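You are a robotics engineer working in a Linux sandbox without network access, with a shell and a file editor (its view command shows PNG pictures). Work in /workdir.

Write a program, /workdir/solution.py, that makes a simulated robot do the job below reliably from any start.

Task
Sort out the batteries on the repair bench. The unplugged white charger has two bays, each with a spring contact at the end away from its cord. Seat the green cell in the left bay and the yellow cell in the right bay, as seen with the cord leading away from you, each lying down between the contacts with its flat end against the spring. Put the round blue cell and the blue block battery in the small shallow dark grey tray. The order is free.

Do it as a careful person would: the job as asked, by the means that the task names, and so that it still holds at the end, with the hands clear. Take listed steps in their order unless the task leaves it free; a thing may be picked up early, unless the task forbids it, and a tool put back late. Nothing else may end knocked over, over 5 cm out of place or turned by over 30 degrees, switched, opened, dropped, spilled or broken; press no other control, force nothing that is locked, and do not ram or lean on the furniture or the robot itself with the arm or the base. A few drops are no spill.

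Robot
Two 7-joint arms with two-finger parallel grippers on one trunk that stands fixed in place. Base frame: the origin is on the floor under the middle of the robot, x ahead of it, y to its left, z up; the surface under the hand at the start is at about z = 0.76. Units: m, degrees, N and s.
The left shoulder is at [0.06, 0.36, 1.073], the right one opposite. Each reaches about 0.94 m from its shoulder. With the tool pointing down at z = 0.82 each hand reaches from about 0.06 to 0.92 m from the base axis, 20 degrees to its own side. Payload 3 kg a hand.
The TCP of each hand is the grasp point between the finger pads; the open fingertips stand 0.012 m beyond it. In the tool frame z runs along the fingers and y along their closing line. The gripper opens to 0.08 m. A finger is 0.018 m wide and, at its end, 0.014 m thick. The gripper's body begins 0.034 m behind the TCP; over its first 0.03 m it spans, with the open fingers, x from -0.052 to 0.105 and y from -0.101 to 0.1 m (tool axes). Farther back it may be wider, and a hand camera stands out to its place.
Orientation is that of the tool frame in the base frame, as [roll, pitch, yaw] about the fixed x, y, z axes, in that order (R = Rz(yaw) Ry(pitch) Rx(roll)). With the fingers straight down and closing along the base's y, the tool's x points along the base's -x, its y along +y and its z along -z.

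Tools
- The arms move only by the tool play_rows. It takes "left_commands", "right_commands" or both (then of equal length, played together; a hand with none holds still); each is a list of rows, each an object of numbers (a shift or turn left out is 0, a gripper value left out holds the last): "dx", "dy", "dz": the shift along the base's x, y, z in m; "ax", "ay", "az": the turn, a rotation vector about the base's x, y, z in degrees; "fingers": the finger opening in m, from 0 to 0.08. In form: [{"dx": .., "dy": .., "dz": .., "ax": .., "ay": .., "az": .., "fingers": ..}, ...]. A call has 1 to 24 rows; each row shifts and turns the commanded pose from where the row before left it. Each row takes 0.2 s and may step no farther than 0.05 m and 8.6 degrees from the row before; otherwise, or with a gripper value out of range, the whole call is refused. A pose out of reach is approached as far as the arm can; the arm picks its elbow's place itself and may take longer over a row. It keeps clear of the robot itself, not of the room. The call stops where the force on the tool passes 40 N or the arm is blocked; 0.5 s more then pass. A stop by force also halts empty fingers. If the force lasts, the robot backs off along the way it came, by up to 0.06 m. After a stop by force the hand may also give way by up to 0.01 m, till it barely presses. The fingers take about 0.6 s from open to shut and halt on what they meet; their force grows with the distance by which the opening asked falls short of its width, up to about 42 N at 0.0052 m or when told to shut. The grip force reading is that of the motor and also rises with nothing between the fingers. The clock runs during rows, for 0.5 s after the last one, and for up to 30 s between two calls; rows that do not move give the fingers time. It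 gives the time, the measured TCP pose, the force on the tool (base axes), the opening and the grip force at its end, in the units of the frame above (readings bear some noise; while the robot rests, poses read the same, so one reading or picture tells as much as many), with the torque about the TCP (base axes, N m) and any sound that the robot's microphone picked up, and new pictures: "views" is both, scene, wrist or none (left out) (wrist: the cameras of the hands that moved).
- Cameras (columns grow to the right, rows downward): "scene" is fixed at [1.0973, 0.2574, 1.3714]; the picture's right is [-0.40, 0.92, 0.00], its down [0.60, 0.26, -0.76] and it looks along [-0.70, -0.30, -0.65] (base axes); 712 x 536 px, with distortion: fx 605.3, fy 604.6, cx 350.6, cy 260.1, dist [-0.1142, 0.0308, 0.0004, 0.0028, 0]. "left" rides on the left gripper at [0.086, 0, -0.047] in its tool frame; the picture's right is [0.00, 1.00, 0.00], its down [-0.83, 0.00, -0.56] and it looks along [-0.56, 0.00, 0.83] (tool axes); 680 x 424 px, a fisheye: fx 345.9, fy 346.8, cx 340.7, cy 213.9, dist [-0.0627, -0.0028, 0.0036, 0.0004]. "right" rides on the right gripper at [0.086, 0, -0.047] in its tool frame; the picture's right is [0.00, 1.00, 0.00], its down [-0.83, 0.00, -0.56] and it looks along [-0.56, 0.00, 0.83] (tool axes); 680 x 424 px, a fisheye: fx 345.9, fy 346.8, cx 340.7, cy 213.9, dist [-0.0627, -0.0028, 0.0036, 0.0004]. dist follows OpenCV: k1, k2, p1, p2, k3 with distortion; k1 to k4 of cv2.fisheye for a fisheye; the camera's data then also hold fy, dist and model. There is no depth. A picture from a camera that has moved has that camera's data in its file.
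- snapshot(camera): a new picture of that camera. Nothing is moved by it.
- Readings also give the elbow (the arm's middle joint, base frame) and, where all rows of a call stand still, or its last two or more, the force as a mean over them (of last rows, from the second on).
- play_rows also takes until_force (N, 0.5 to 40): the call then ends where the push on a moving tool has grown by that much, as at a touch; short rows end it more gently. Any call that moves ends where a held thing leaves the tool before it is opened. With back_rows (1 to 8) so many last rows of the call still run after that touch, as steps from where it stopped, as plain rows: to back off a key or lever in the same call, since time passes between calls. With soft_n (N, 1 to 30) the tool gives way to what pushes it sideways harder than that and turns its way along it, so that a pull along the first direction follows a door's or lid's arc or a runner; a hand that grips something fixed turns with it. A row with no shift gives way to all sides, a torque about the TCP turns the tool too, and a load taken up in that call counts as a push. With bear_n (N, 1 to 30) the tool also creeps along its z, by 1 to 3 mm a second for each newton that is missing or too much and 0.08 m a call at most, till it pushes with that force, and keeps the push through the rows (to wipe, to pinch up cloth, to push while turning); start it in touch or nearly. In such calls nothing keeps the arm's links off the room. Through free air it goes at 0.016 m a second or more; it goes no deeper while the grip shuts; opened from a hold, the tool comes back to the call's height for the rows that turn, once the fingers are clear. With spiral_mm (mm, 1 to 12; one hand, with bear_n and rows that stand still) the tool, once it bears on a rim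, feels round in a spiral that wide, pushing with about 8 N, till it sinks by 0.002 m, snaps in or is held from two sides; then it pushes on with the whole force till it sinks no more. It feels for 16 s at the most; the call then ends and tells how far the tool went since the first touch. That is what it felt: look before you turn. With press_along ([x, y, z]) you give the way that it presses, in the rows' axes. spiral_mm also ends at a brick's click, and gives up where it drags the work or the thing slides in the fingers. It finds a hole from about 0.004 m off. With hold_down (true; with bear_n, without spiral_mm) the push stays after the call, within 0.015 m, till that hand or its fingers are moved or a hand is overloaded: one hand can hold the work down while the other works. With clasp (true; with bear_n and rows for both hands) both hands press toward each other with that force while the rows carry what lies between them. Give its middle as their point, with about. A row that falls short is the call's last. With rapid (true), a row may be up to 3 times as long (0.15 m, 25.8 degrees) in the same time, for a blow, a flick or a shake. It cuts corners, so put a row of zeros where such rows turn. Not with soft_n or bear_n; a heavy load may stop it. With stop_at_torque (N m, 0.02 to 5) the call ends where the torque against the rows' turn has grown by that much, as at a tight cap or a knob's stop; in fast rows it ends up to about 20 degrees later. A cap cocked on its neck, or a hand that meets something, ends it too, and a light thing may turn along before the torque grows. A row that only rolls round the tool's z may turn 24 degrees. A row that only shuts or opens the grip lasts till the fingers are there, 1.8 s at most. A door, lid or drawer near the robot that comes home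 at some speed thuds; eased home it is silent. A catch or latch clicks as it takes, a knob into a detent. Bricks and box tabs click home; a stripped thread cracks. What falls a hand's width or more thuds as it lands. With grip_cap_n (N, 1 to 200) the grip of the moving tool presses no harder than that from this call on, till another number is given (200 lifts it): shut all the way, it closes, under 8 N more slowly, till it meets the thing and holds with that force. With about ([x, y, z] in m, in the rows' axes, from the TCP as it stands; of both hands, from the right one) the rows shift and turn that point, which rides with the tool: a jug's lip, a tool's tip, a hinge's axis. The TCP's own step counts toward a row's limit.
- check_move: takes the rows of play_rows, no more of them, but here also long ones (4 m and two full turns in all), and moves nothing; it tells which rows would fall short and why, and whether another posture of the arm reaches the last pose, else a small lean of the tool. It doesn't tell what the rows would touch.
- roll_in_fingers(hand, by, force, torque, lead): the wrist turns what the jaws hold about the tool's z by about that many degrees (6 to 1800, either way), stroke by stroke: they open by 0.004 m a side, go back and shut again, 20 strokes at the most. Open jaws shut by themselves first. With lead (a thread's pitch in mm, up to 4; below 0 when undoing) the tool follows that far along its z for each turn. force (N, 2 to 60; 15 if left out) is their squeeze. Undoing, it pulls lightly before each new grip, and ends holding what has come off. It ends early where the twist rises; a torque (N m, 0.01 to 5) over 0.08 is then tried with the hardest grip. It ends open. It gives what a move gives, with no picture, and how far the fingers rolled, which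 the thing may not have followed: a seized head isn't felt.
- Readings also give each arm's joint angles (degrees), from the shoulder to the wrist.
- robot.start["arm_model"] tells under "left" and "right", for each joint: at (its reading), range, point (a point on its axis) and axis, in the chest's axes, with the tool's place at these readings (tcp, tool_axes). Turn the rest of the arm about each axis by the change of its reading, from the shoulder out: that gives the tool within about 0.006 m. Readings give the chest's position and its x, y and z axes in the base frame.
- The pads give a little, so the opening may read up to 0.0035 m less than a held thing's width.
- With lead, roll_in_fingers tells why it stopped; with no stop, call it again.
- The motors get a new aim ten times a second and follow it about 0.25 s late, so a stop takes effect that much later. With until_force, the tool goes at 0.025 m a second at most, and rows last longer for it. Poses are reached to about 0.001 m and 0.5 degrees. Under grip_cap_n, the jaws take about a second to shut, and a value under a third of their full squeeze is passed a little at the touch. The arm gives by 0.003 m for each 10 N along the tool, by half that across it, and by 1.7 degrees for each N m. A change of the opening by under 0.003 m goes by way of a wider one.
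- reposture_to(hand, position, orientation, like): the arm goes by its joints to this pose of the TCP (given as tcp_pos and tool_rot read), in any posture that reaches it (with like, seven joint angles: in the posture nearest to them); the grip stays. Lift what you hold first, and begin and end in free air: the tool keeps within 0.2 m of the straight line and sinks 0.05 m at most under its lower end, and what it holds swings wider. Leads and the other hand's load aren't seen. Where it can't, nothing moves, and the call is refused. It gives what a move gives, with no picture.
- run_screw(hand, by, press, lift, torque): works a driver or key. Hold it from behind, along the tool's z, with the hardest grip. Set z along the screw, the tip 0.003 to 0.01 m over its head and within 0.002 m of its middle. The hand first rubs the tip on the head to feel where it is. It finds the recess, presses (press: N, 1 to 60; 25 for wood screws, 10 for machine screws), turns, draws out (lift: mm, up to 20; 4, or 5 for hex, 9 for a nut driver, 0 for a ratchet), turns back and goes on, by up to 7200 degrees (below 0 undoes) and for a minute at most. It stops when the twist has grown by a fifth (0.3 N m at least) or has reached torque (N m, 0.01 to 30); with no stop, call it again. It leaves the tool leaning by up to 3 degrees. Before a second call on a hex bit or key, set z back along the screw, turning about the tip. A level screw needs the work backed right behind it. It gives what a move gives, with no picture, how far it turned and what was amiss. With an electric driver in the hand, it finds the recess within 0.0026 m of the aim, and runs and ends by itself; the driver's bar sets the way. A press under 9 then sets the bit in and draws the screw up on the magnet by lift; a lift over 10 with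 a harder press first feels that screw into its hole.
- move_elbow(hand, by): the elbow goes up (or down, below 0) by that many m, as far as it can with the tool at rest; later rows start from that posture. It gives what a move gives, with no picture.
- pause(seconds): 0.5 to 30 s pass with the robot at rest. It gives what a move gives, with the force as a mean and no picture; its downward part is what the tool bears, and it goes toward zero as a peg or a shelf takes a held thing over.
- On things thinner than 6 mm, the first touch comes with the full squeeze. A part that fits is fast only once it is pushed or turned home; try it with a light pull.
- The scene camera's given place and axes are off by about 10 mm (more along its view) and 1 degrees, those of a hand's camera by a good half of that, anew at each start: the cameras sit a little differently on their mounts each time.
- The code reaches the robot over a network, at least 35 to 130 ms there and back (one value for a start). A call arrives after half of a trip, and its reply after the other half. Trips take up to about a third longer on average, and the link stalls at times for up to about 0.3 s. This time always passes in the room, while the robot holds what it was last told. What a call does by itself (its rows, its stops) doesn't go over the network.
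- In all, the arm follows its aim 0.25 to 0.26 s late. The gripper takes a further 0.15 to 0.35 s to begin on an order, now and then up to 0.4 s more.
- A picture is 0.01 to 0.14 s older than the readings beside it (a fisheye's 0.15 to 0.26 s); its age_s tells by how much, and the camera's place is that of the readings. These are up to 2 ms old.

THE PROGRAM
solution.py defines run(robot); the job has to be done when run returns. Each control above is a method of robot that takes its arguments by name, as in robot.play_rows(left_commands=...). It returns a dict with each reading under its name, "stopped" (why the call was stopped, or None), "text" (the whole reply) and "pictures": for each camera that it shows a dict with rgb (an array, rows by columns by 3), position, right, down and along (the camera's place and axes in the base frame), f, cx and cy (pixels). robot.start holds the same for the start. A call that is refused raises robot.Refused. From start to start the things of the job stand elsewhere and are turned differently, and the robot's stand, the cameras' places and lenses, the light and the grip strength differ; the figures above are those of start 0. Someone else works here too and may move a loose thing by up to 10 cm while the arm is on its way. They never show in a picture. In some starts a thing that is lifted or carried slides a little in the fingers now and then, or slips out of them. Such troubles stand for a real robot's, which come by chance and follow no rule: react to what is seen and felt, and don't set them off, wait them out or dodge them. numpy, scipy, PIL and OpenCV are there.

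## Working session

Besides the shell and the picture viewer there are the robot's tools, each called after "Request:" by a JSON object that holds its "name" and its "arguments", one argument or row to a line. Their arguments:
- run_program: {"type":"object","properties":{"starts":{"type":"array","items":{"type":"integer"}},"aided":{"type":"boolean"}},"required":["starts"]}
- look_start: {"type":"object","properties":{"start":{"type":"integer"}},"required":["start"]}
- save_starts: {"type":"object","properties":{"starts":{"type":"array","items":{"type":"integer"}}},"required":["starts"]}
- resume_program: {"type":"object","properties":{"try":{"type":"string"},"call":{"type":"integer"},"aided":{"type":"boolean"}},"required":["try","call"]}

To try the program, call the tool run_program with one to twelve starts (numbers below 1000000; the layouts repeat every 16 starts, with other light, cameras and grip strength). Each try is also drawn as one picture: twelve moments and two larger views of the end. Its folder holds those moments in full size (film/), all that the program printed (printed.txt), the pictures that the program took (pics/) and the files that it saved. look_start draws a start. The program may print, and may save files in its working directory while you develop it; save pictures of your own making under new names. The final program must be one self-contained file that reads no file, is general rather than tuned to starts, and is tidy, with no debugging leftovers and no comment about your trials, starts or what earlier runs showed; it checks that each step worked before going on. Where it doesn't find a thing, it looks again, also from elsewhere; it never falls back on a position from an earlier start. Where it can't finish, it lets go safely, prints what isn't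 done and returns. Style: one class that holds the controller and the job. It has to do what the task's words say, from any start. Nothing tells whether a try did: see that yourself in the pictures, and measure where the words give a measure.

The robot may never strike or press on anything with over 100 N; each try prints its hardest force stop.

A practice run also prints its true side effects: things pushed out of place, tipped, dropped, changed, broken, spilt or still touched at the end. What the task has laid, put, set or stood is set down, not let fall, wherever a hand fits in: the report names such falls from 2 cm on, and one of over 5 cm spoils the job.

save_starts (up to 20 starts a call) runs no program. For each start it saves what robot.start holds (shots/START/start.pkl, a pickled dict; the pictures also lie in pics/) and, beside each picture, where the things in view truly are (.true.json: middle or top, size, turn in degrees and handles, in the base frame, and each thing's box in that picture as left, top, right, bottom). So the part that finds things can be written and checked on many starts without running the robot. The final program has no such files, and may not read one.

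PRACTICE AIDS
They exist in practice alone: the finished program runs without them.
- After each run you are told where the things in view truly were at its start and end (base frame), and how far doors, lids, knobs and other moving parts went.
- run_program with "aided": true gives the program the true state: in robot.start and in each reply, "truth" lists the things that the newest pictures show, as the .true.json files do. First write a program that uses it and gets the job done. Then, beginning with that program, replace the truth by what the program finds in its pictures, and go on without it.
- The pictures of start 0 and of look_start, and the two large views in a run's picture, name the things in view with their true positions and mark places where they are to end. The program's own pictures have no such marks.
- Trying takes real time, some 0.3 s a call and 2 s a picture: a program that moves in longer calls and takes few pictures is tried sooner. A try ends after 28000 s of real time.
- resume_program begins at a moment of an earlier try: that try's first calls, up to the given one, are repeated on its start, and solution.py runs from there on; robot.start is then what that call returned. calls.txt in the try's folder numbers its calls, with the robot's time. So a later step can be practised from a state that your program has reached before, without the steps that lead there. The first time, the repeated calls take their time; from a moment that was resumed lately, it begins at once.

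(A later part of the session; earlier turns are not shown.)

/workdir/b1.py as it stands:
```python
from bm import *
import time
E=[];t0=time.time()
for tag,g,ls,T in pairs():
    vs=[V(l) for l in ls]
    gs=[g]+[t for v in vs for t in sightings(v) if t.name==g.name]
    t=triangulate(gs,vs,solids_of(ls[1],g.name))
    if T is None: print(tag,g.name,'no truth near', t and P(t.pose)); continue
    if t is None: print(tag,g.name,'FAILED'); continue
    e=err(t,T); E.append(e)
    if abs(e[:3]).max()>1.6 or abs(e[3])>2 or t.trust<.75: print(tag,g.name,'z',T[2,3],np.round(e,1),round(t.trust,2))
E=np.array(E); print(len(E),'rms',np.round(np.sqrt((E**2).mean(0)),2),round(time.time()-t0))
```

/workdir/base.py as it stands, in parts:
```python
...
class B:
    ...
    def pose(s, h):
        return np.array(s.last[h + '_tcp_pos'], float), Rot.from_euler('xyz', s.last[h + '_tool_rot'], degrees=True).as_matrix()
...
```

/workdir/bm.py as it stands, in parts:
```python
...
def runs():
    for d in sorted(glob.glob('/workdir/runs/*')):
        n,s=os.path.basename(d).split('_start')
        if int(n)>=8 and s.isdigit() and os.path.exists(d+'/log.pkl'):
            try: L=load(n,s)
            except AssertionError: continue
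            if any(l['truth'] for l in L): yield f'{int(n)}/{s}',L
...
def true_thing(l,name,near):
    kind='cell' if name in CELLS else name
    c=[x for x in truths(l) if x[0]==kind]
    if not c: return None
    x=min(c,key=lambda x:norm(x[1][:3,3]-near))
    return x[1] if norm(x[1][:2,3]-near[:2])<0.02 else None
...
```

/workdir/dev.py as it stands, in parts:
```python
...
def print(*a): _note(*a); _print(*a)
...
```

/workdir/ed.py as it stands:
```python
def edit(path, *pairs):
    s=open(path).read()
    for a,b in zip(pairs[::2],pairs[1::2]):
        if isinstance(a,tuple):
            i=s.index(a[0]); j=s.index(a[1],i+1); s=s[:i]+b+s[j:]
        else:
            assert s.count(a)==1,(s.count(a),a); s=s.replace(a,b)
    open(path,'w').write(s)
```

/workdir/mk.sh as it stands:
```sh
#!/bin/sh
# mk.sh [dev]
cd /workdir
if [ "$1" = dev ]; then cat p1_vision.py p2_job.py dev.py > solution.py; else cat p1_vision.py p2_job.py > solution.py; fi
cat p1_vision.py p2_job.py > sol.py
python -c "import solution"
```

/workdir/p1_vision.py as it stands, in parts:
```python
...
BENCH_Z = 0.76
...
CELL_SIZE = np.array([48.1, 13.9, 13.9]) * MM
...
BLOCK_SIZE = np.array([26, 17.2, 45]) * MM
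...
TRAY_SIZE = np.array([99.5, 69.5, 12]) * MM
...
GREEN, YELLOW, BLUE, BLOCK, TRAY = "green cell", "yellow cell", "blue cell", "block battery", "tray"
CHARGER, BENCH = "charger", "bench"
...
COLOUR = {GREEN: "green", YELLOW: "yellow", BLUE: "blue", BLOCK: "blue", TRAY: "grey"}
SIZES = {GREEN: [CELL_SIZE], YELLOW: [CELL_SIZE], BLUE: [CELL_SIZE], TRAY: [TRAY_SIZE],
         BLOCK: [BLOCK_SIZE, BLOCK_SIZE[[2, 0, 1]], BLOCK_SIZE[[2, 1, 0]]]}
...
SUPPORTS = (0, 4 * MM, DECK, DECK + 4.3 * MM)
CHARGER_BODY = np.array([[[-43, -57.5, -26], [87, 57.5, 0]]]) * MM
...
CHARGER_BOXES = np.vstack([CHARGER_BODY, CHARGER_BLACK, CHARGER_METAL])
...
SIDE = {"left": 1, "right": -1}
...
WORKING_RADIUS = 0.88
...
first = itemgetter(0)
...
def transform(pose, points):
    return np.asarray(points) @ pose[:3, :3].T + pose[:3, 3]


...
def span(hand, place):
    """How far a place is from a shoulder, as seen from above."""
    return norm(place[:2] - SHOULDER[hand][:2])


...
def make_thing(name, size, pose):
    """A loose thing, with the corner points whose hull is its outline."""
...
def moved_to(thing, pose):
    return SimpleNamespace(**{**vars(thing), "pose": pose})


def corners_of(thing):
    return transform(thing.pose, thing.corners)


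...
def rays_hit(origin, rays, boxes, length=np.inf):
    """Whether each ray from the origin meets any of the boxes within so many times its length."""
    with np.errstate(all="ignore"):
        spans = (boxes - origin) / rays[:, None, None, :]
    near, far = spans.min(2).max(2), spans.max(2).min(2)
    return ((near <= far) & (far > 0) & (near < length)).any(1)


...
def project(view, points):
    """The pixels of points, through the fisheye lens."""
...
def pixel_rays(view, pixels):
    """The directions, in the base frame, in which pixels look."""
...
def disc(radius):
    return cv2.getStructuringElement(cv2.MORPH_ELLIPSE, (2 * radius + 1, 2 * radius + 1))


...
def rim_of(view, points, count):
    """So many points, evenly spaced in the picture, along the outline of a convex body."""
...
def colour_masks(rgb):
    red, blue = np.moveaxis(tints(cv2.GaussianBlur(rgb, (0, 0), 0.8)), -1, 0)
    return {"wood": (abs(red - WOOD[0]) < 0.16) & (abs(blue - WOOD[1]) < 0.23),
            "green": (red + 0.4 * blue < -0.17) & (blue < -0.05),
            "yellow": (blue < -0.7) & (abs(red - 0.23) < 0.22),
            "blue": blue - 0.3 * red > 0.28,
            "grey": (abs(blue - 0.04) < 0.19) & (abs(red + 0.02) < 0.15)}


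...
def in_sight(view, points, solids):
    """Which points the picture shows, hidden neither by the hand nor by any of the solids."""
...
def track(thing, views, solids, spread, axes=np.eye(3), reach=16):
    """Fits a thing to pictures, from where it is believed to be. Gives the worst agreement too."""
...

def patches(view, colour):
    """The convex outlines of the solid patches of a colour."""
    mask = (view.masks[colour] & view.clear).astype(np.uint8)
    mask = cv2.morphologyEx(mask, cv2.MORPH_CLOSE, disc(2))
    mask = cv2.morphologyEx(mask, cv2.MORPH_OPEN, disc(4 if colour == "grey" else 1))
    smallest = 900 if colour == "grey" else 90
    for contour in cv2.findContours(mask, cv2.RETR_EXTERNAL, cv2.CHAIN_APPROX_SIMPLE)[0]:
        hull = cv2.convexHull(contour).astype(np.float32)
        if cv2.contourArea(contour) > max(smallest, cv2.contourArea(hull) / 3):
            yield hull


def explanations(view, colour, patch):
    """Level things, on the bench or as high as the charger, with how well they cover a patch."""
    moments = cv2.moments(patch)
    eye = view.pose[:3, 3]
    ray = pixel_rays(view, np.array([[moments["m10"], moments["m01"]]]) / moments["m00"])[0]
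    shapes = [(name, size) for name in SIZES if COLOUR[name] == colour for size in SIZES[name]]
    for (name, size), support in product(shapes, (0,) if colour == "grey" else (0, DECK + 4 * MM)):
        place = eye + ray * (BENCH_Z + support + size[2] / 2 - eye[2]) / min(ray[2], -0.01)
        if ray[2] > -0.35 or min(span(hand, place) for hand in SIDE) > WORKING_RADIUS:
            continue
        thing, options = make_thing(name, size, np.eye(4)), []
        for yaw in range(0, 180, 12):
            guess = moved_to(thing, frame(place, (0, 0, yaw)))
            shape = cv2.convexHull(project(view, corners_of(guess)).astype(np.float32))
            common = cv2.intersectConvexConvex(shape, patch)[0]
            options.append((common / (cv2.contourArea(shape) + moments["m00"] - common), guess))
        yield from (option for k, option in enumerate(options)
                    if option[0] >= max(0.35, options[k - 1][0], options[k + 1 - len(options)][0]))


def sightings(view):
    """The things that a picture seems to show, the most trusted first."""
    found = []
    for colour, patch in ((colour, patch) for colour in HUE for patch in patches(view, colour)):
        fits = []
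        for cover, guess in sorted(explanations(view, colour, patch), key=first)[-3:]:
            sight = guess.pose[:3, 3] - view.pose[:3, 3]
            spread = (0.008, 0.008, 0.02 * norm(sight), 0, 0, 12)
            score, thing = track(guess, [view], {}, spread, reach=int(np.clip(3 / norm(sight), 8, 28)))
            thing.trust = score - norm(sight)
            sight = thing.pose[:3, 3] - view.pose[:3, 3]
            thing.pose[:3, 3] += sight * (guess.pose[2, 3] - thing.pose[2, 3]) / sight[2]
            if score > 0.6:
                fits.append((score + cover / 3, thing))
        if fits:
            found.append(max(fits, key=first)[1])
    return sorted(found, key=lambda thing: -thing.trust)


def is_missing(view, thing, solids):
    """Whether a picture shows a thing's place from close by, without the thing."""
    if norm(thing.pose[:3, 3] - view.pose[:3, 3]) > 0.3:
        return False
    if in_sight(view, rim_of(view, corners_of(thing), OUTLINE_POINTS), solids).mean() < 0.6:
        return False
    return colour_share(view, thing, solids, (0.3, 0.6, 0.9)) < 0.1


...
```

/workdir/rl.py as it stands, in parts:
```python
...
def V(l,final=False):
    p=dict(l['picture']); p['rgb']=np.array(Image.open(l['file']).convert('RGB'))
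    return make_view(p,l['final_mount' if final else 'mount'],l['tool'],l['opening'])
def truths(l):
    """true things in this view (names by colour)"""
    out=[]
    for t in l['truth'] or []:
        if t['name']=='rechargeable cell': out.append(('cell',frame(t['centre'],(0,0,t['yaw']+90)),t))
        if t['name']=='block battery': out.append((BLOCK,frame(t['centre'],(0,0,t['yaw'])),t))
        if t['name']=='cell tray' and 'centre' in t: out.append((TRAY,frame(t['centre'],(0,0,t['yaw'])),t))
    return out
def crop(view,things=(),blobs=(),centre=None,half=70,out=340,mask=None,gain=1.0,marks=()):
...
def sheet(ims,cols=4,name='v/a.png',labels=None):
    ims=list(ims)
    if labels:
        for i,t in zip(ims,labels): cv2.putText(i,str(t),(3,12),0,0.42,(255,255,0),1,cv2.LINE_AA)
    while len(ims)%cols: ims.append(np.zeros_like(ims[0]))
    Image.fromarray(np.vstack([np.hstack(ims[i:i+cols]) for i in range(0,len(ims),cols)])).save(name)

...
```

View /workdir/v/a.png

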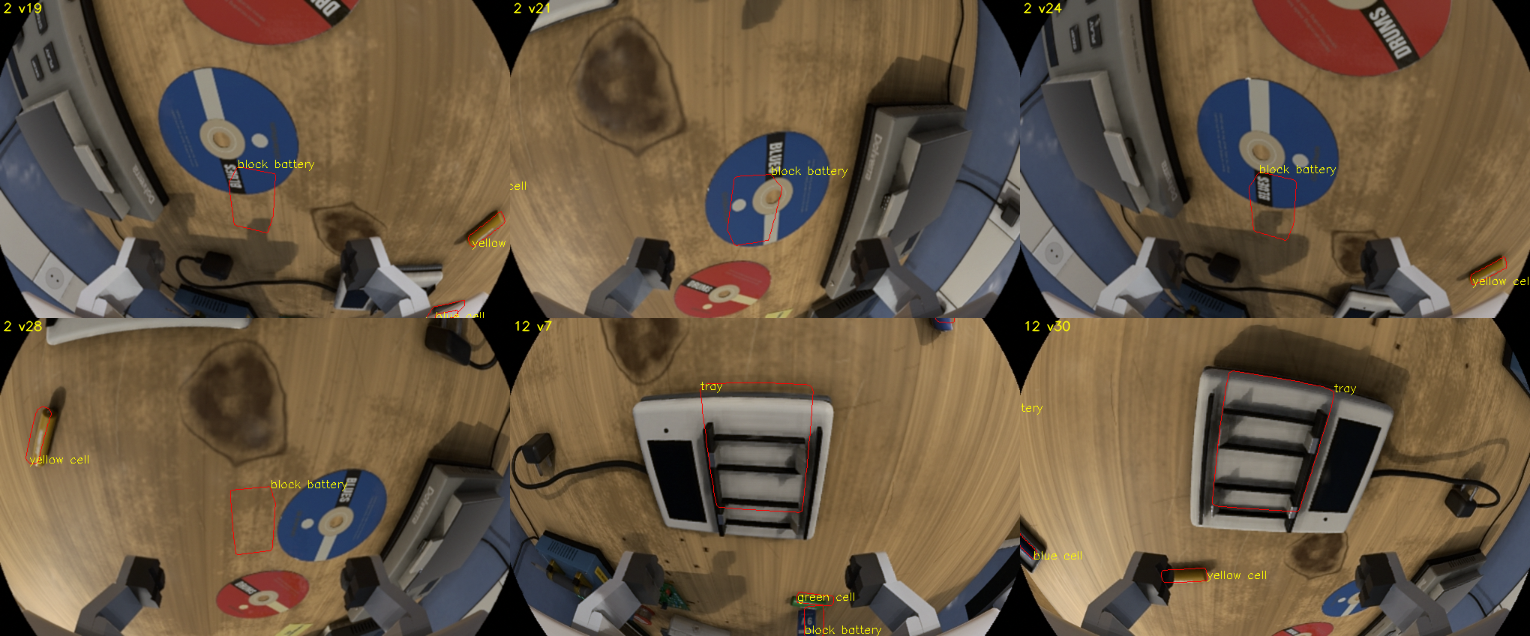

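```bash
cd /workdir && python - <<'E'
from ed import edit
edit('p1_vision.py',
("def explanations(","        thing, options ="),'''def support_under(place, charger):
    """The height above the bench of what would bear a thing at this place."""
    if charger is not None and rays_hit(transform(inv(charger), (*place[:2], 1)), -np.eye(3)[2:],
                                        CHARGER_BODY)[0]:
        return SUPPORTS[-1]
    return 0


def explanations(view, colour, patch, charger):
    """Level things, on the bench or on the charger, with how well they cover a patch."""
    moments = cv2.moments(patch)
    eye = view.pose[:3, 3]
    ray = pixel_rays(view, np.array([[moments["m10"], moments["m01"]]]) / moments["m00"])[0]
    shapes = [(name, size) for name in SIZES if COLOUR[name] == colour for size in SIZES[name]]
    for (name, size), support in product(shapes, (0,) if colour == "grey" else (0, SUPPORTS[-1])):
        place = eye + ray * (BENCH_Z + support + size[2] / 2 - eye[2]) / min(ray[2], -0.01)
        if (ray[2] > -0.35 or support != support_under(place, charger)
                or min(span(hand, place) for hand in SIDE) > WORKING_RADIUS):
            continue
''',
"def sightings(view):","def sightings(view, charger):",
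"sorted(explanations(view, colour, patch), key=first)","sorted(explanations(view, colour, patch, charger), key=first)")
edit('p2_job.py',"sightings(view)","sightings(view, self.charger)")
E
./mk.sh dev; sed -i 's/sightings(v)/sightings(v,ls[0]["charger"])/' b1.py
sed -n 12,24p runs/011_start12/printed.txt | cut -c1-150
cat > b3.py <<'E'
from bm import *
import multiprocessing as mp, collections
cv2.setNumThreads(1)
A=[(f'{tag} v{i}',l) for tag,L in runs() if int(tag.split('/')[0])>=int(sys.argv[1]) for i,l in enumerate(L) if l['truth'] and not l['held']]
def job(k):
    tag,l=A[k]; v=V(l); out=[]
    F=sightings(v,l['charger']); hit=set()
    for t in F:
        T=true_thing(l,t.name,t.pose[:3,3]); d=norm(t.pose[:3,3]-v.pose[:3,3])
        ok=T is not None and abs(T[2,3]-t.pose[2,3])<.008
        if ok: hit.add(tuple(T[:3,3]))
        out.append((tag,t.name,ok,t.trust+d,d,t.pose[:3,3],t.size[2]))
    for kind,T,_ in truths(l):
        d=norm(T[:3,3]-v.pose[:3,3]); th=make_thing(*{'cell':(BLUE,CELL_SIZE),BLOCK:(BLOCK,BLOCK_SIZE),TRAY:(TRAY,TRAY_SIZE)}[kind],T)
        if tuple(T[:3,3]) not in hit and d<.36 and in_sight(v,rim_of(v,corners_of(th),60),{CHARGER:(l['charger'],CHARGER_BOXES)} if l['charger'] is not None else {}).mean()>.85 and (v.pose[2,3]-T[2,3])/d>.4: out.append((tag,kind,None,0,d,T[:3,3],0))
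    return out
R=[x for r in mp.Pool(2).map(job,range(len(A))) for x in r]
for n in COLOUR:
    g=[x for x in R if x[1]==n and x[2]]; print(n,'true',len(g),np.round(np.percentile([x[3] for x in g],(2,10,50)),2))
    print('   false:',*[f'{x[0]} s{x[3]:.2f} d{x[4]:.2f} ({x[5][0]:.2f},{x[5][1]:.2f},{x[5][2]:.3f});' for x in R if x[1]==n and x[2] is not None and not x[2]])
print('missed',*[f'{x[0]} {x[1][:4]} d{x[4]:.2f} z{x[5][2]};' for x in R if x[2] is None])
E
time OMP_NUM_THREADS=1 python b3.py 10
```

```text
  [154s v25 c102 l] grasp cost 0.47 open 0.037 grip (0.0,0.0,10.5 yaw 180.0 el 0.0)
  [167s v27 c113 l]   held (0.1,0.0,10.7 yaw -180.0 el 0.2) -> (-0.6,-1.1,12.0 yaw 179.9 el -0.2) ag 0.95 
  [176s v28 c118 l]   held (-0.6,-1.1,12.0 yaw 179.9 el -0.2) -> (-1.1,-0.9,12.8 yaw 179.1 el -0.3) ag 0.95 
The block battery: the tray is no longer where it was.
  [177s v28 c120 l]   route bench (540.0,0.0,782.5 yaw 0.0 el 0.0)
  [189s v28 c123 l] release (540.5,-1.2,780.6 yaw 0.0 el -0.4) F [0.4, 0.1, 0.8] 
  [214s v31 c138 r] inspect tray FAILED(815.8,-46.7,766.0 yaw 89.9 el 0.0) q 16 56 11
  [239s v34 c150 r] inspect tray FAILED(862.0,-31.6,766.0 yaw 179.3 el 0.0) q 2 64 33
  [259s v37 c161 r] inspect tray FAILED(815.0,-60.7,766.0 yaw 85.9 el 0.0) q 23 58 -2
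  [276s v40 c171 r] inspect tray (497.8,-216.1,766.0 yaw 43.2 el 0.0) 0.93 q 5 6 13
  [288s v42 c178 r] inspect block battery (539.8,-0.9,782.5 yaw -0.3 el 0.0) 0.89 q 59 24 -21
  [288s v42 c179 r] grasp cost 0.47 open 0.037 grip (0.0,0.0,10.5 yaw -180.0 el 0.0)
  [300s v44 c190 r]   held (-0.0,0.0,10.5 yaw -180.0 el -0.1) -> (-0.5,-0.8,11.3 yaw 179.9 el -0.4) ag 0.97 
green cell true 280 [0.62 0.65 0.98]
   false: 10/0 v35 s0.70 d0.29 (0.91,0.24,0.767); 11/12 v3 s0.65 d0.22 (0.76,0.14,0.767); 11/2 v47 s0.71 d0.38 (0.90,0.26,0.767); 11/3 v41 s0.74 d0.39 (0.85,0.31,0.767); 11/3 v43 s0.74 d0.31 (0.71,0.13,0.767); 11/8 v29 s0.72 d0.46 (0.53,-0.76,0.767); 11/8 v52 s0.75 d0.45 (0.53,-0.76,0.767);
yellow cell true 200 [0.65 0.82 0.91]
   false: 11/3 v2 s0.91 d0.72 (0.72,-0.70,0.767); 11/3 v2 s0.77 d0.81 (0.78,-0.78,0.767); 11/8 v21 s0.63 d0.50 (0.43,-0.57,0.767); 11/8 v29 s0.72 d0.55 (0.79,-0.75,0.767); 11/8 v51 s0.70 d0.51 (0.43,-0.59,0.767); 11/8 v52 s0.80 d0.55 (0.80,-0.75,0.767);
blue cell true 131 [0.8  0.9  0.98]
   false: 10/0 v0 s0.64 d0.47 (0.90,-0.23,0.767); 10/0 v1 s0.75 d0.47 (0.90,-0.23,0.767); 10/0 v20 s0.83 d0.19 (0.66,0.11,0.767); 10/0 v23 s0.80 d0.15 (0.80,-0.05,0.797); 10/0 v51 s0.63 d0.31 (0.90,-0.25,0.767); 10/5 v4 s0.89 d0.32 (0.69,0.32,0.767); 11/2 v31 s0.78 d0.33 (0.91,-0.18,0.767); 11/3 v37 s0.66 d0.18 (0.49,-0.07,0.767); 11/3 v44 s0.85 d0.36 (0.86,-0.12,0.767); 11/8 v6 s0.66 d0.24 (0.48,0.08,0.767); 11/8 v55 s0.76 d0.40 (0.49,0.08,0.767); 11/8 v94 s0.67 d0.21 (0.54,0.18,0.767); 11/8 v99 s0.70 d0.21 (0.54,0.18,0.767);
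block battery true 104 [0.69 0.83 0.98]
   false: 10/0 v0 s0.71 d0.40 (0.84,-0.05,0.769); 10/0 v1 s0.70 d0.35 (0.80,-0.05,0.799); 10/0 v2 s0.94 d0.52 (0.67,0.13,0.769); 10/0 v3 s0.66 d0.24 (0.81,-0.05,0.803); 10/0 v4 s0.68 d0.15 (0.80,-0.05,0.799); 10/0 v4 s0.73 d0.33 (0.89,-0.26,0.769); 10/0 v5 s0.70 d0.17 (0.81,-0.06,0.799); 10/0 v21 s0.72 d0.36 (0.80,-0.04,0.799); 10/0 v21 s0.68 d0.47 (0.90,-0.23,0.769); 10/0 v22 s0.66 d0.23 (0.80,-0.03,0.803); 10/0 v23 s0.85 d0.33 (0.90,-0.26,0.769); 10/0 v24 s0.74 d0.17 (0.80,-0.04,0.799); 10/0 v42 s0.63 d0.21 (0.48,0.13,0.773); 10/0 v47 s0.64 d0.18 (0.80,-0.04,0.799); 10/0 v47 s0.73 d0.37 (0.90,-0.26,0.769); 10/0 v58 s0.83 d0.28 (0.48,0.14,0.773); 10/0 v66 s0.87 d0.33 (0.90,-0.26,0.773); 10/0 v66 s0.67 d0.18 (0.80,-0.05,0.799); 10/5 v4 s0.86 d0.28 (0.73,0.29,0.773); 10/5 v5 s1.00 d0.30 (0.73,0.29,0.769); 10/5 v48 s0.68 d0.35 (0.58,0.21,0.773); 10/5 v54 s0.72 d0.34 (0.42,0.32,0.782); 10/5 v60 s0.71 d0.28 (0.58,0.21,0.773); 11/12 v2 s0.97 d0.39 (0.74,0.21,0.769); 11/12 v4 s0.99 d0.39 (0.75,0.21,0.769); 11/12 v5 s0.96 d0.41 (0.74,0.22,0.769); 11/12 v7 s0.98 d0.41 (0.74,0.22,0.769); 11/12 v19 s0.69 d0.25 (0.86,-0.03,0.799); 11/12 v31 s0.87 d0.33 (0.54,0.01,0.773); 11/12 v31 s0.62 d0.16 (0.86,-0.06,0.803); 11/12 v41 s0.73 d0.19 (0.53,-0.00,0.773); 11/12 v53 s0.92 d0.28 (0.50,-0.22,0.769); 11/12 v69 s0.91 d0.27 (0.50,-0.22,0.769); 11/2 v2 s0.80 d0.33 (0.90,-0.21,0.769); 11/2 v12 s0.80 d0.24 (0.81,0.01,0.803); 11/2 v13 s0.85 d0.33 (0.91,-0.22,0.769); 11/2 v26 s0.99 d0.59 (0.46,0.35,0.773); 11/2 v26 s0.63 d0.64 (0.90,-0.21,0.769); 11/2 v27 s0.87 d0.54 (0.90,-0.22,0.773); 11/2 v29 s0.65 d0.30 (0.82,-0.03,0.799); 11/2 v35 s0.75 d0.13 (0.46,0.33,0.773); 11/2 v41 s0.98 d0.26 (0.58,0.16,0.773); 11/2 v47 s0.89 d0.39 (0.90,-0.22,0.769); 11/2 v55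 s0.78 d0.19 (0.60,0.16,0.773); 11/2 v59 s0.86 d0.22 (0.91,-0.19,0.773); 11/3 v0 s0.63 d0.40 (0.80,0.06,0.769); 11/3 v1 s0.66 d0.36 (0.77,0.05,0.799); 11/3 v2 s0.68 d0.60 (0.87,-0.17,0.769); 11/3 v2 s0.70 d0.67 (0.94,-0.16,0.773); 11/3 v3 s0.62 d0.24 (0.77,0.05,0.803); 11/3 v4 s0.65 d0.15 (0.76,0.06,0.799); 11/3 v4 s0.74 d0.35 (0.86,-0.18,0.769); 11/3 v5 s0.68 d0.18 (0.76,0.05,0.799); 11/3 v9 s0.82 d0.32 (0.42,0.18,0.769); 11/3 v15 s0.83 d0.32 (0.41,0.18,0.773); 11/3 v24 s0.80 d0.24 (0.76,0.07,0.803); 11/3 v24 s0.67 d0.45 (0.91,-0.17,0.769); 11/3 v25 s0.83 d0.31 (0.85,-0.16,0.769); 11/3 v26 s0.65 d0.16 (0.75,0.07,0.799); 11/3 v28 s0.98 d0.36 (0.47,-0.02,0.769); 11/3 v41 s0.96 d0.40 (0.85,-0.17,0.769); 11/3 v42 s0.90 d0.42 (0.46,-0.03,0.769); 11/3 v43 s0.89 d0.20 (0.76,0.03,0.799); 11/3 v43 s0.99 d0.35 (0.45,-0.00,0.773); 11/3 v49 s0.90 d0.42 (0.45,-0.02,0.769); 11/8 v10 s0.83 d0.38 (0.46,0.10,0.769); 11/8 v18 s0.81 d0.22 (0.50,0.08,0.773); 11/8 v26 s0.85 d0.39 (0.49,0.08,0.773); 11/8 v32 s0.87 d0.42 (0.48,0.10,0.769); 11/8 v45 s0.96 d0.31 (0.48,0.08,0.773); 11/8 v58 s0.84 d0.33 (0.48,0.08,0.773); 11/8 v62 s0.93 d0.32 (0.48,0.08,0.773); 11/8 v63 s0.95 d0.42 (0.48,0.10,0.769); 11/8 v80 s0.67 d0.22 (0.53,0.18,0.773); 11/8 v87 s0.81 d0.17 (0.87,-0.01,0.799); 11/8 v104 s0.81 d0.20 (0.52,0.17,0.769);
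tray true 79 [0.61 0.68 0.94]
   false: 10/5 v0 s0.70 d0.40 (0.80,0.04,0.766); 10/5 v20 s0.75 d0.38 (0.95,0.45,0.766); 10/5 v21 s0.62 d0.26 (0.59,0.22,0.766); 10/5 v60 s0.67 d0.29 (0.59,0.22,0.766); 11/2 v32 s0.63 d0.38 (0.59,0.19,0.766); 11/3 v5 s0.72 d0.26 (0.45,0.00,0.766); 11/8 v56 s0.66 d0.40 (0.54,0.19,0.766); 11/8 v68 s0.62 d0.21 (0.54,0.18,0.766);
missed 10/0 v6 cell d0.27 z0.767; 10/0 v12 cell d0.12 z0.767; 10/0 v40 cell d0.17 z0.771; 10/0 v42 cell d0.21 z0.771; 10/0 v57 cell d0.15 z0.767; 10/0 v57 cell d0.28 z0.771; 10/0 v57 tray d0.29 z0.766; 10/0 v58 cell d0.13 z0.767; 10/5 v4 bloc d0.26 z0.784; 10/5 v21 tray d0.28 z0.766; 10/5 v22 tray d0.28 z0.766; 10/5 v40 cell d0.26 z0.771; 10/5 v40 tray d0.27 z0.766; 10/5 v54 cell d0.29 z0.771; 10/5 v54 bloc d0.31 z0.788; 10/5 v54 tray d0.31 z0.766; 11/12 v10 tray d0.18 z0.766; 11/12 v17 tray d0.18 z0.766; 11/12 v24 cell d0.21 z0.767; 11/12 v39 tray d0.18 z0.766; 11/12 v41 bloc d0.17 z0.784; 11/12 v46 tray d0.19 z0.766; 11/12 v47 tray d0.19 z0.766; 11/12 v53 cell d0.26 z0.771; 11/12 v54 cell d0.28 z0.771; 11/12 v68 cell d0.28 z0.771; 11/12 v69 cell d0.26 z0.771; 11/2 v4 cell d0.28 z0.767; 11/2 v35 bloc d0.12 z0.784; 11/2 v54 cell d0.17 z0.767; 11/2 v54 cell d0.20 z0.771; 11/2 v54 tray d0.22 z0.766; 11/2 v55 cell d0.19 z0.771; 11/3 v1 cell d0.28 z0.767; 11/3 v26 cell d0.31 z0.771; 11/3 v36 cell d0.18 z0.771; 11/8 v6 bloc d0.22 z0.784; 11/8 v11 cell d0.27 z0.767; 11/8 v24 tray d0.25 z0.766; 11/8 v37 tray d0.35 z0.766; 11/8 v38 cell d0.23 z0.771; 11/8 v38 bloc d0.16 z0.784; 11/8 v38 tray d0.25 z0.766; 11/8 v44 cell d0.24 z0.771; 11/8 v44 bloc d0.17 z0.784; 11/8 v44 tray d0.25 z0.766; 11/8 v45 bloc d0.30 z0.784; 11/8 v48 cell d0.24 z0.771; 11/8 v48 bloc d0.16 z0.784; 11/8 v48 tray d0.25 z0.766; 11/8 v58 bloc d0.31 z0.784; 11/8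 v61 cell d0.23 z0.771; 11/8 v61 bloc d0.16 z0.784; 11/8 v61 tray d0.25 z0.766; 11/8 v62 bloc d0.30 z0.784; 11/8 v68 bloc d0.11 z0.784; 11/8 v78 tray d0.25 z0.766; 11/8 v79 cell d0.22 z0.771; 11/8 v79 tray d0.23 z0.766; 11/8 v92 cell d0.23 z0.771; 11/8 v92 tray d0.24 z0.766; 11/8 v93 tray d0.25 z0.766; 11/8 v94 cell d0.11 z0.767; 11/8 v97 cell d0.22 z0.771; 11/8 v97 tray d0.24 z0.766; 11/8 v98 tray d0.25 z0.766; 11/8 v102 tray d0.25 z0.766; 11/8 v103 cell d0.22 z0.771; 11/8 v103 bloc d0.24 z0.788; 11/8 v103 tray d0.24 z0.766; 11/8 v107 cell d0.22 z0.771; 11/8 v107 tray d0.24 z0.766; 11/8 v108 tray d0.25 z0.766;
real	0m28.823s
user	0m54.947s
sys	0m1.035s
```

```bash
cd /workdir && python - <<'E'
from ed import edit
edit('p1_vision.py',
'''            "blue": blue - 0.3 * red > 0.28,
''','''            "blue": blue - 0.3 * red > 0.28,
            "vivid": np.hypot(red, blue) > 0.55,
''',
("def patches(","def support_under"),'''def patches(view, colour):
    """The convex outlines of the solid patches of a colour; the tray's with what lies in it."""
    mask, core, smallest = view.masks[colour], view.masks["vivid"], 90
    if colour == COLOUR[TRAY]:
        mask, core, smallest = mask | view.masks["blue"], mask, 900
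    mask = cv2.morphologyEx((mask & view.clear).astype(np.uint8), cv2.MORPH_CLOSE, disc(2))
    mask = cv2.morphologyEx(mask, cv2.MORPH_OPEN, disc(1 + smallest // 300))
    for contour in cv2.findContours(mask, cv2.RETR_EXTERNAL, cv2.CHAIN_APPROX_SIMPLE)[0]:
        hull = cv2.convexHull(contour).astype(np.float32)
        if (cv2.contourArea(contour) > max(smallest, cv2.contourArea(hull) / 3)
                and core[cv2.fillPoly(np.zeros_like(mask), [contour], 1) > 0].mean() > 0.15):
            yield hull


''',
("        yield from (option for k","def is_missing"),'''        peaks = [option for k, option in enumerate(options)
                 if option[0] >= max(0.35, options[k - 1][0], options[k + 1 - len(options)][0])]
        yield from sorted(peaks, key=first)[-2:]


def sightings(view, charger):
    """The things that a picture seems to show, the most trusted first.

    Each comes with its rivals: the other poses and things that would explain the same patch.
    """
    found = []
    for colour, patch in ((colour, patch) for colour in HUE for patch in patches(view, colour)):
        fits = []
        for cover, guess in explanations(view, colour, patch, charger):
            distance = norm(guess.pose[:3, 3] - view.pose[:3, 3])
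            spread = (0.008, 0.008, 0.02 * distance, 0, 0, 12)
            score, thing = track(guess, [view], {}, spread, reach=int(np.clip(3 / distance, 8, 28)))
            sight = thing.pose[:3, 3] - view.pose[:3, 3]
            thing.pose[:3, 3] += sight * (guess.pose[2, 3] - thing.pose[2, 3]) / sight[2]
            toppled = thing.name == BLOCK and thing.size[2] < BLOCK_SIZE[2]
            thing.trust = score - distance - 0.15 * toppled
            if score > 0.6:
                fits.append((thing.trust + cover / 3, thing))
        if fits:
            found.append(max(fits, key=first)[1])
            found[-1].rivals = [moved_to(thing, thing.pose) for _, thing in fits]
    return sorted(found, key=lambda thing: -thing.trust)


''')
E
./mk.sh dev; sed -i "s/^print('missed'.*/print('missed',collections.Counter((x[1],x[4]<.22) for x in R if x[2] is None))/" b3.py;  time OMP_NUM_THREADS=1 python b3.py 10
```

```text
green cell true 280 [0.62 0.65 0.98]
   false: 10/0 v35 s0.70 d0.29 (0.91,0.24,0.767); 11/12 v3 s0.65 d0.22 (0.76,0.14,0.767); 11/2 v47 s0.71 d0.38 (0.90,0.26,0.767); 11/3 v41 s0.74 d0.39 (0.85,0.31,0.767); 11/3 v43 s0.74 d0.31 (0.71,0.13,0.767); 11/8 v29 s0.72 d0.46 (0.53,-0.76,0.767); 11/8 v52 s0.75 d0.45 (0.53,-0.76,0.767);
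yellow cell true 200 [0.65 0.82 0.91]
   false: 11/3 v2 s0.91 d0.72 (0.72,-0.70,0.767); 11/3 v2 s0.77 d0.81 (0.78,-0.78,0.767); 11/8 v21 s0.63 d0.50 (0.43,-0.57,0.767); 11/8 v29 s0.72 d0.55 (0.79,-0.75,0.767); 11/8 v51 s0.70 d0.51 (0.43,-0.59,0.767); 11/8 v52 s0.80 d0.55 (0.80,-0.75,0.767);
blue cell true 111 [0.81 0.9  0.98]
   false: 10/0 v0 s0.64 d0.47 (0.90,-0.23,0.767); 10/0 v1 s0.75 d0.47 (0.90,-0.23,0.767); 10/5 v4 s0.89 d0.32 (0.69,0.32,0.767); 11/2 v31 s0.78 d0.33 (0.91,-0.18,0.767); 11/3 v28 s0.78 d0.34 (0.49,-0.02,0.767); 11/8 v94 s0.67 d0.21 (0.54,0.18,0.767); 11/8 v99 s0.70 d0.21 (0.54,0.18,0.767);
block battery true 93 [0.69 0.8  0.98]
   false: 10/0 v4 s0.58 d0.33 (0.89,-0.26,0.769); 10/0 v21 s0.53 d0.47 (0.90,-0.23,0.769); 10/0 v23 s0.70 d0.33 (0.90,-0.26,0.769); 10/0 v42 s0.48 d0.21 (0.48,0.13,0.773); 10/0 v47 s0.58 d0.37 (0.90,-0.26,0.769); 10/0 v58 s0.68 d0.28 (0.48,0.14,0.773); 10/0 v66 s0.72 d0.33 (0.90,-0.26,0.773); 10/5 v48 s0.78 d0.35 (0.58,0.20,0.782); 10/5 v60 s0.56 d0.28 (0.58,0.21,0.773); 11/12 v2 s0.82 d0.39 (0.74,0.21,0.769); 11/12 v4 s0.84 d0.39 (0.75,0.21,0.769); 11/12 v5 s0.81 d0.41 (0.74,0.22,0.769); 11/12 v7 s0.83 d0.41 (0.74,0.22,0.769); 11/12 v53 s0.77 d0.28 (0.50,-0.22,0.769); 11/12 v69 s0.76 d0.27 (0.50,-0.22,0.769); 11/2 v2 s0.65 d0.33 (0.90,-0.21,0.769); 11/2 v13 s0.70 d0.33 (0.91,-0.22,0.769); 11/2 v27 s0.72 d0.54 (0.90,-0.22,0.773); 11/2 v47 s0.74 d0.39 (0.90,-0.22,0.769); 11/2 v55 s0.63 d0.19 (0.60,0.16,0.773); 11/2 v59 s0.71 d0.22 (0.91,-0.19,0.773); 11/3 v2 s0.53 d0.60 (0.87,-0.17,0.769); 11/3 v4 s0.59 d0.35 (0.86,-0.18,0.769); 11/3 v24 s0.52 d0.45 (0.91,-0.17,0.769); 11/3 v25 s0.68 d0.31 (0.85,-0.16,0.769); 11/3 v41 s0.81 d0.40 (0.85,-0.17,0.769); 11/3 v49 s0.75 d0.42 (0.45,-0.02,0.769); 11/8 v80 s0.65 d0.21 (0.54,0.17,0.773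); 11/8 v104 s0.66 d0.20 (0.52,0.17,0.769);
tray true 103 [0.63 0.68 0.91]
   false: 10/0 v2 s0.85 d0.66 (0.92,-0.27,0.766); 10/0 v22 s0.75 d0.43 (0.93,-0.26,0.766); 10/0 v47 s0.63 d0.39 (0.93,-0.27,0.766); 10/0 v51 s0.71 d0.34 (0.92,-0.26,0.766); 10/5 v0 s0.70 d0.40 (0.80,0.04,0.766); 10/5 v20 s0.75 d0.38 (0.95,0.45,0.766); 10/5 v21 s0.62 d0.26 (0.59,0.22,0.766); 11/12 v54 s0.73 d0.31 (0.48,-0.23,0.766); 11/12 v68 s0.74 d0.31 (0.48,-0.23,0.766); 11/2 v13 s0.61 d0.35 (0.92,-0.24,0.766); 11/2 v48 s0.62 d0.33 (0.92,-0.22,0.766); 11/3 v1 s0.60 d0.44 (0.88,-0.17,0.766); 11/3 v2 s0.76 d0.64 (0.91,-0.17,0.766); 11/3 v4 s0.67 d0.38 (0.89,-0.19,0.766); 11/3 v5 s0.72 d0.26 (0.45,0.00,0.766); 11/3 v24 s0.63 d0.43 (0.87,-0.16,0.766); 11/3 v43 s0.89 d0.36 (0.44,-0.00,0.766);
missed Counter({('cell', False): 27, ('block battery', True): 21, ('cell', True): 18, ('tray', False): 17, ('block battery', False): 8, ('tray', True): 5})
real	0m33.610s
user	1m2.588s
sys	0m1.422s
```

```bash
cd /workdir && python - <<'E'
from ed import edit
edit('p1_vision.py',
"np.hypot(red, blue) > 0.55","np.hypot(red, blue) > 0.47",
'''    mask, core, smallest = view.masks[colour], view.masks["vivid"], 90
    if colour == COLOUR[TRAY]:
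        mask, core, smallest = mask | view.masks["blue"], mask, 900
''','''    mask, core, core_share, smallest = view.masks[colour], view.masks["vivid"], 0.12, 90
    if colour == COLOUR[TRAY]:
        mask, core, core_share, smallest = mask | view.masks["blue"], mask, 0.45, 900
''',
"> 0].mean() > 0.15):","> 0].mean() > core_share):",
"    found = []\n    for colour, patch in","    found, solids = [], {} if charger is None else {CHARGER: (charger, CHARGER_BOXES)}\n    for colour, patch in",
"track(guess, [view], {}, spread, reach=int(np.clip(3 / distance, 8, 28)))","track(guess, [view], solids, spread, reach=int(np.clip(3 / distance, 8, 28)))",
)
E
./mk.sh dev; cat >> b3.py <<'E'
M=[x for x in R if x[2] is None and x[4]<.22]; D=dict(A); ims=[]
for x in M[:48]:
    v=V(D[x[0]]); ims.append(crop(v,[],centre=project(v,x[5]),half=(26 if x[1]==TRAY else 13)/x[4],out=190,gain=1.4))
sheet(ims,8,labels=[x[0]+' '+x[1][:4] for x in M])
E
OMP_NUM_THREADS=1 python b3.py 10 | tail -7
```

```text
blue cell true 125 [0.8  0.9  0.98]
   false: 10/0 v0 s0.64 d0.47 (0.90,-0.23,0.767); 10/0 v1 s0.75 d0.47 (0.90,-0.23,0.767); 10/0 v20 s0.83 d0.19 (0.66,0.11,0.767); 10/5 v4 s0.89 d0.32 (0.69,0.32,0.767); 11/2 v31 s0.78 d0.33 (0.91,-0.18,0.767); 11/3 v28 s0.78 d0.34 (0.49,-0.02,0.767); 11/3 v37 s0.66 d0.18 (0.49,-0.07,0.767); 11/8 v94 s0.67 d0.21 (0.54,0.18,0.767); 11/8 v99 s0.70 d0.21 (0.54,0.18,0.767);
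block battery true 109 [0.69 0.81 0.97]
   false: 10/0 v2 s0.57 d0.63 (0.90,-0.26,0.769); 10/0 v4 s0.58 d0.33 (0.89,-0.26,0.769); 10/0 v21 s0.53 d0.47 (0.90,-0.23,0.769); 10/0 v23 s0.70 d0.33 (0.90,-0.26,0.769); 10/0 v42 s0.48 d0.21 (0.48,0.13,0.773); 10/0 v47 s0.58 d0.37 (0.90,-0.26,0.769); 10/0 v58 s0.68 d0.28 (0.48,0.14,0.773); 10/0 v66 s0.72 d0.33 (0.90,-0.26,0.773); 10/5 v48 s0.78 d0.35 (0.58,0.20,0.782); 10/5 v60 s0.56 d0.28 (0.58,0.21,0.773); 11/12 v2 s0.82 d0.39 (0.74,0.21,0.769); 11/12 v4 s0.84 d0.39 (0.75,0.21,0.769); 11/12 v5 s0.81 d0.41 (0.74,0.22,0.769); 11/12 v7 s0.83 d0.41 (0.74,0.22,0.769); 11/12 v53 s0.77 d0.28 (0.50,-0.22,0.769); 11/12 v69 s0.76 d0.27 (0.50,-0.22,0.769); 11/2 v2 s0.65 d0.33 (0.90,-0.21,0.769); 11/2 v13 s0.70 d0.33 (0.91,-0.22,0.769); 11/2 v27 s0.72 d0.54 (0.90,-0.22,0.773); 11/2 v47 s0.74 d0.39 (0.90,-0.22,0.769); 11/2 v55 s0.63 d0.19 (0.60,0.16,0.773); 11/2 v59 s0.71 d0.22 (0.91,-0.19,0.773); 11/3 v2 s0.53 d0.60 (0.87,-0.17,0.769); 11/3 v4 s0.59 d0.35 (0.86,-0.18,0.769); 11/3 v15 s0.68 d0.32 (0.41,0.18,0.773); 11/3 v24 s0.52 d0.45 (0.91,-0.17,0.769); 11/3 v25 s0.68 d0.31 (0.85,-0.16,0.769); 11/3 v41 s0.81 d0.40 (0.85,-0.17,0.769); 11/3 v49 s0.75 d0.42 (0.45,-0.02,0.769); 11/8 v80 s0.65 d0.21 (0.54,0.17,0.773); 11/8 v104 s0.66 d0.20 (0.52,0.17,0.769);
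tray true 103 [0.63 0.68 0.91]
   false: 10/0 v2 s0.85 d0.66 (0.92,-0.27,0.766); 10/5 v0 s0.70 d0.40 (0.80,0.04,0.766); 10/5 v20 s0.75 d0.38 (0.95,0.45,0.766); 10/5 v21 s0.62 d0.26 (0.59,0.22,0.766); 11/12 v54 s0.73 d0.31 (0.48,-0.23,0.766); 11/12 v68 s0.74 d0.31 (0.48,-0.23,0.766); 11/3 v5 s0.72 d0.26 (0.45,0.00,0.766); 11/3 v43 s0.89 d0.36 (0.44,-0.00,0.766);
missed Counter({('cell', False): 21, ('tray', False): 17, ('cell', True): 12, ('block battery', True): 11, ('block battery', False): 7, ('tray', True): 5})
```

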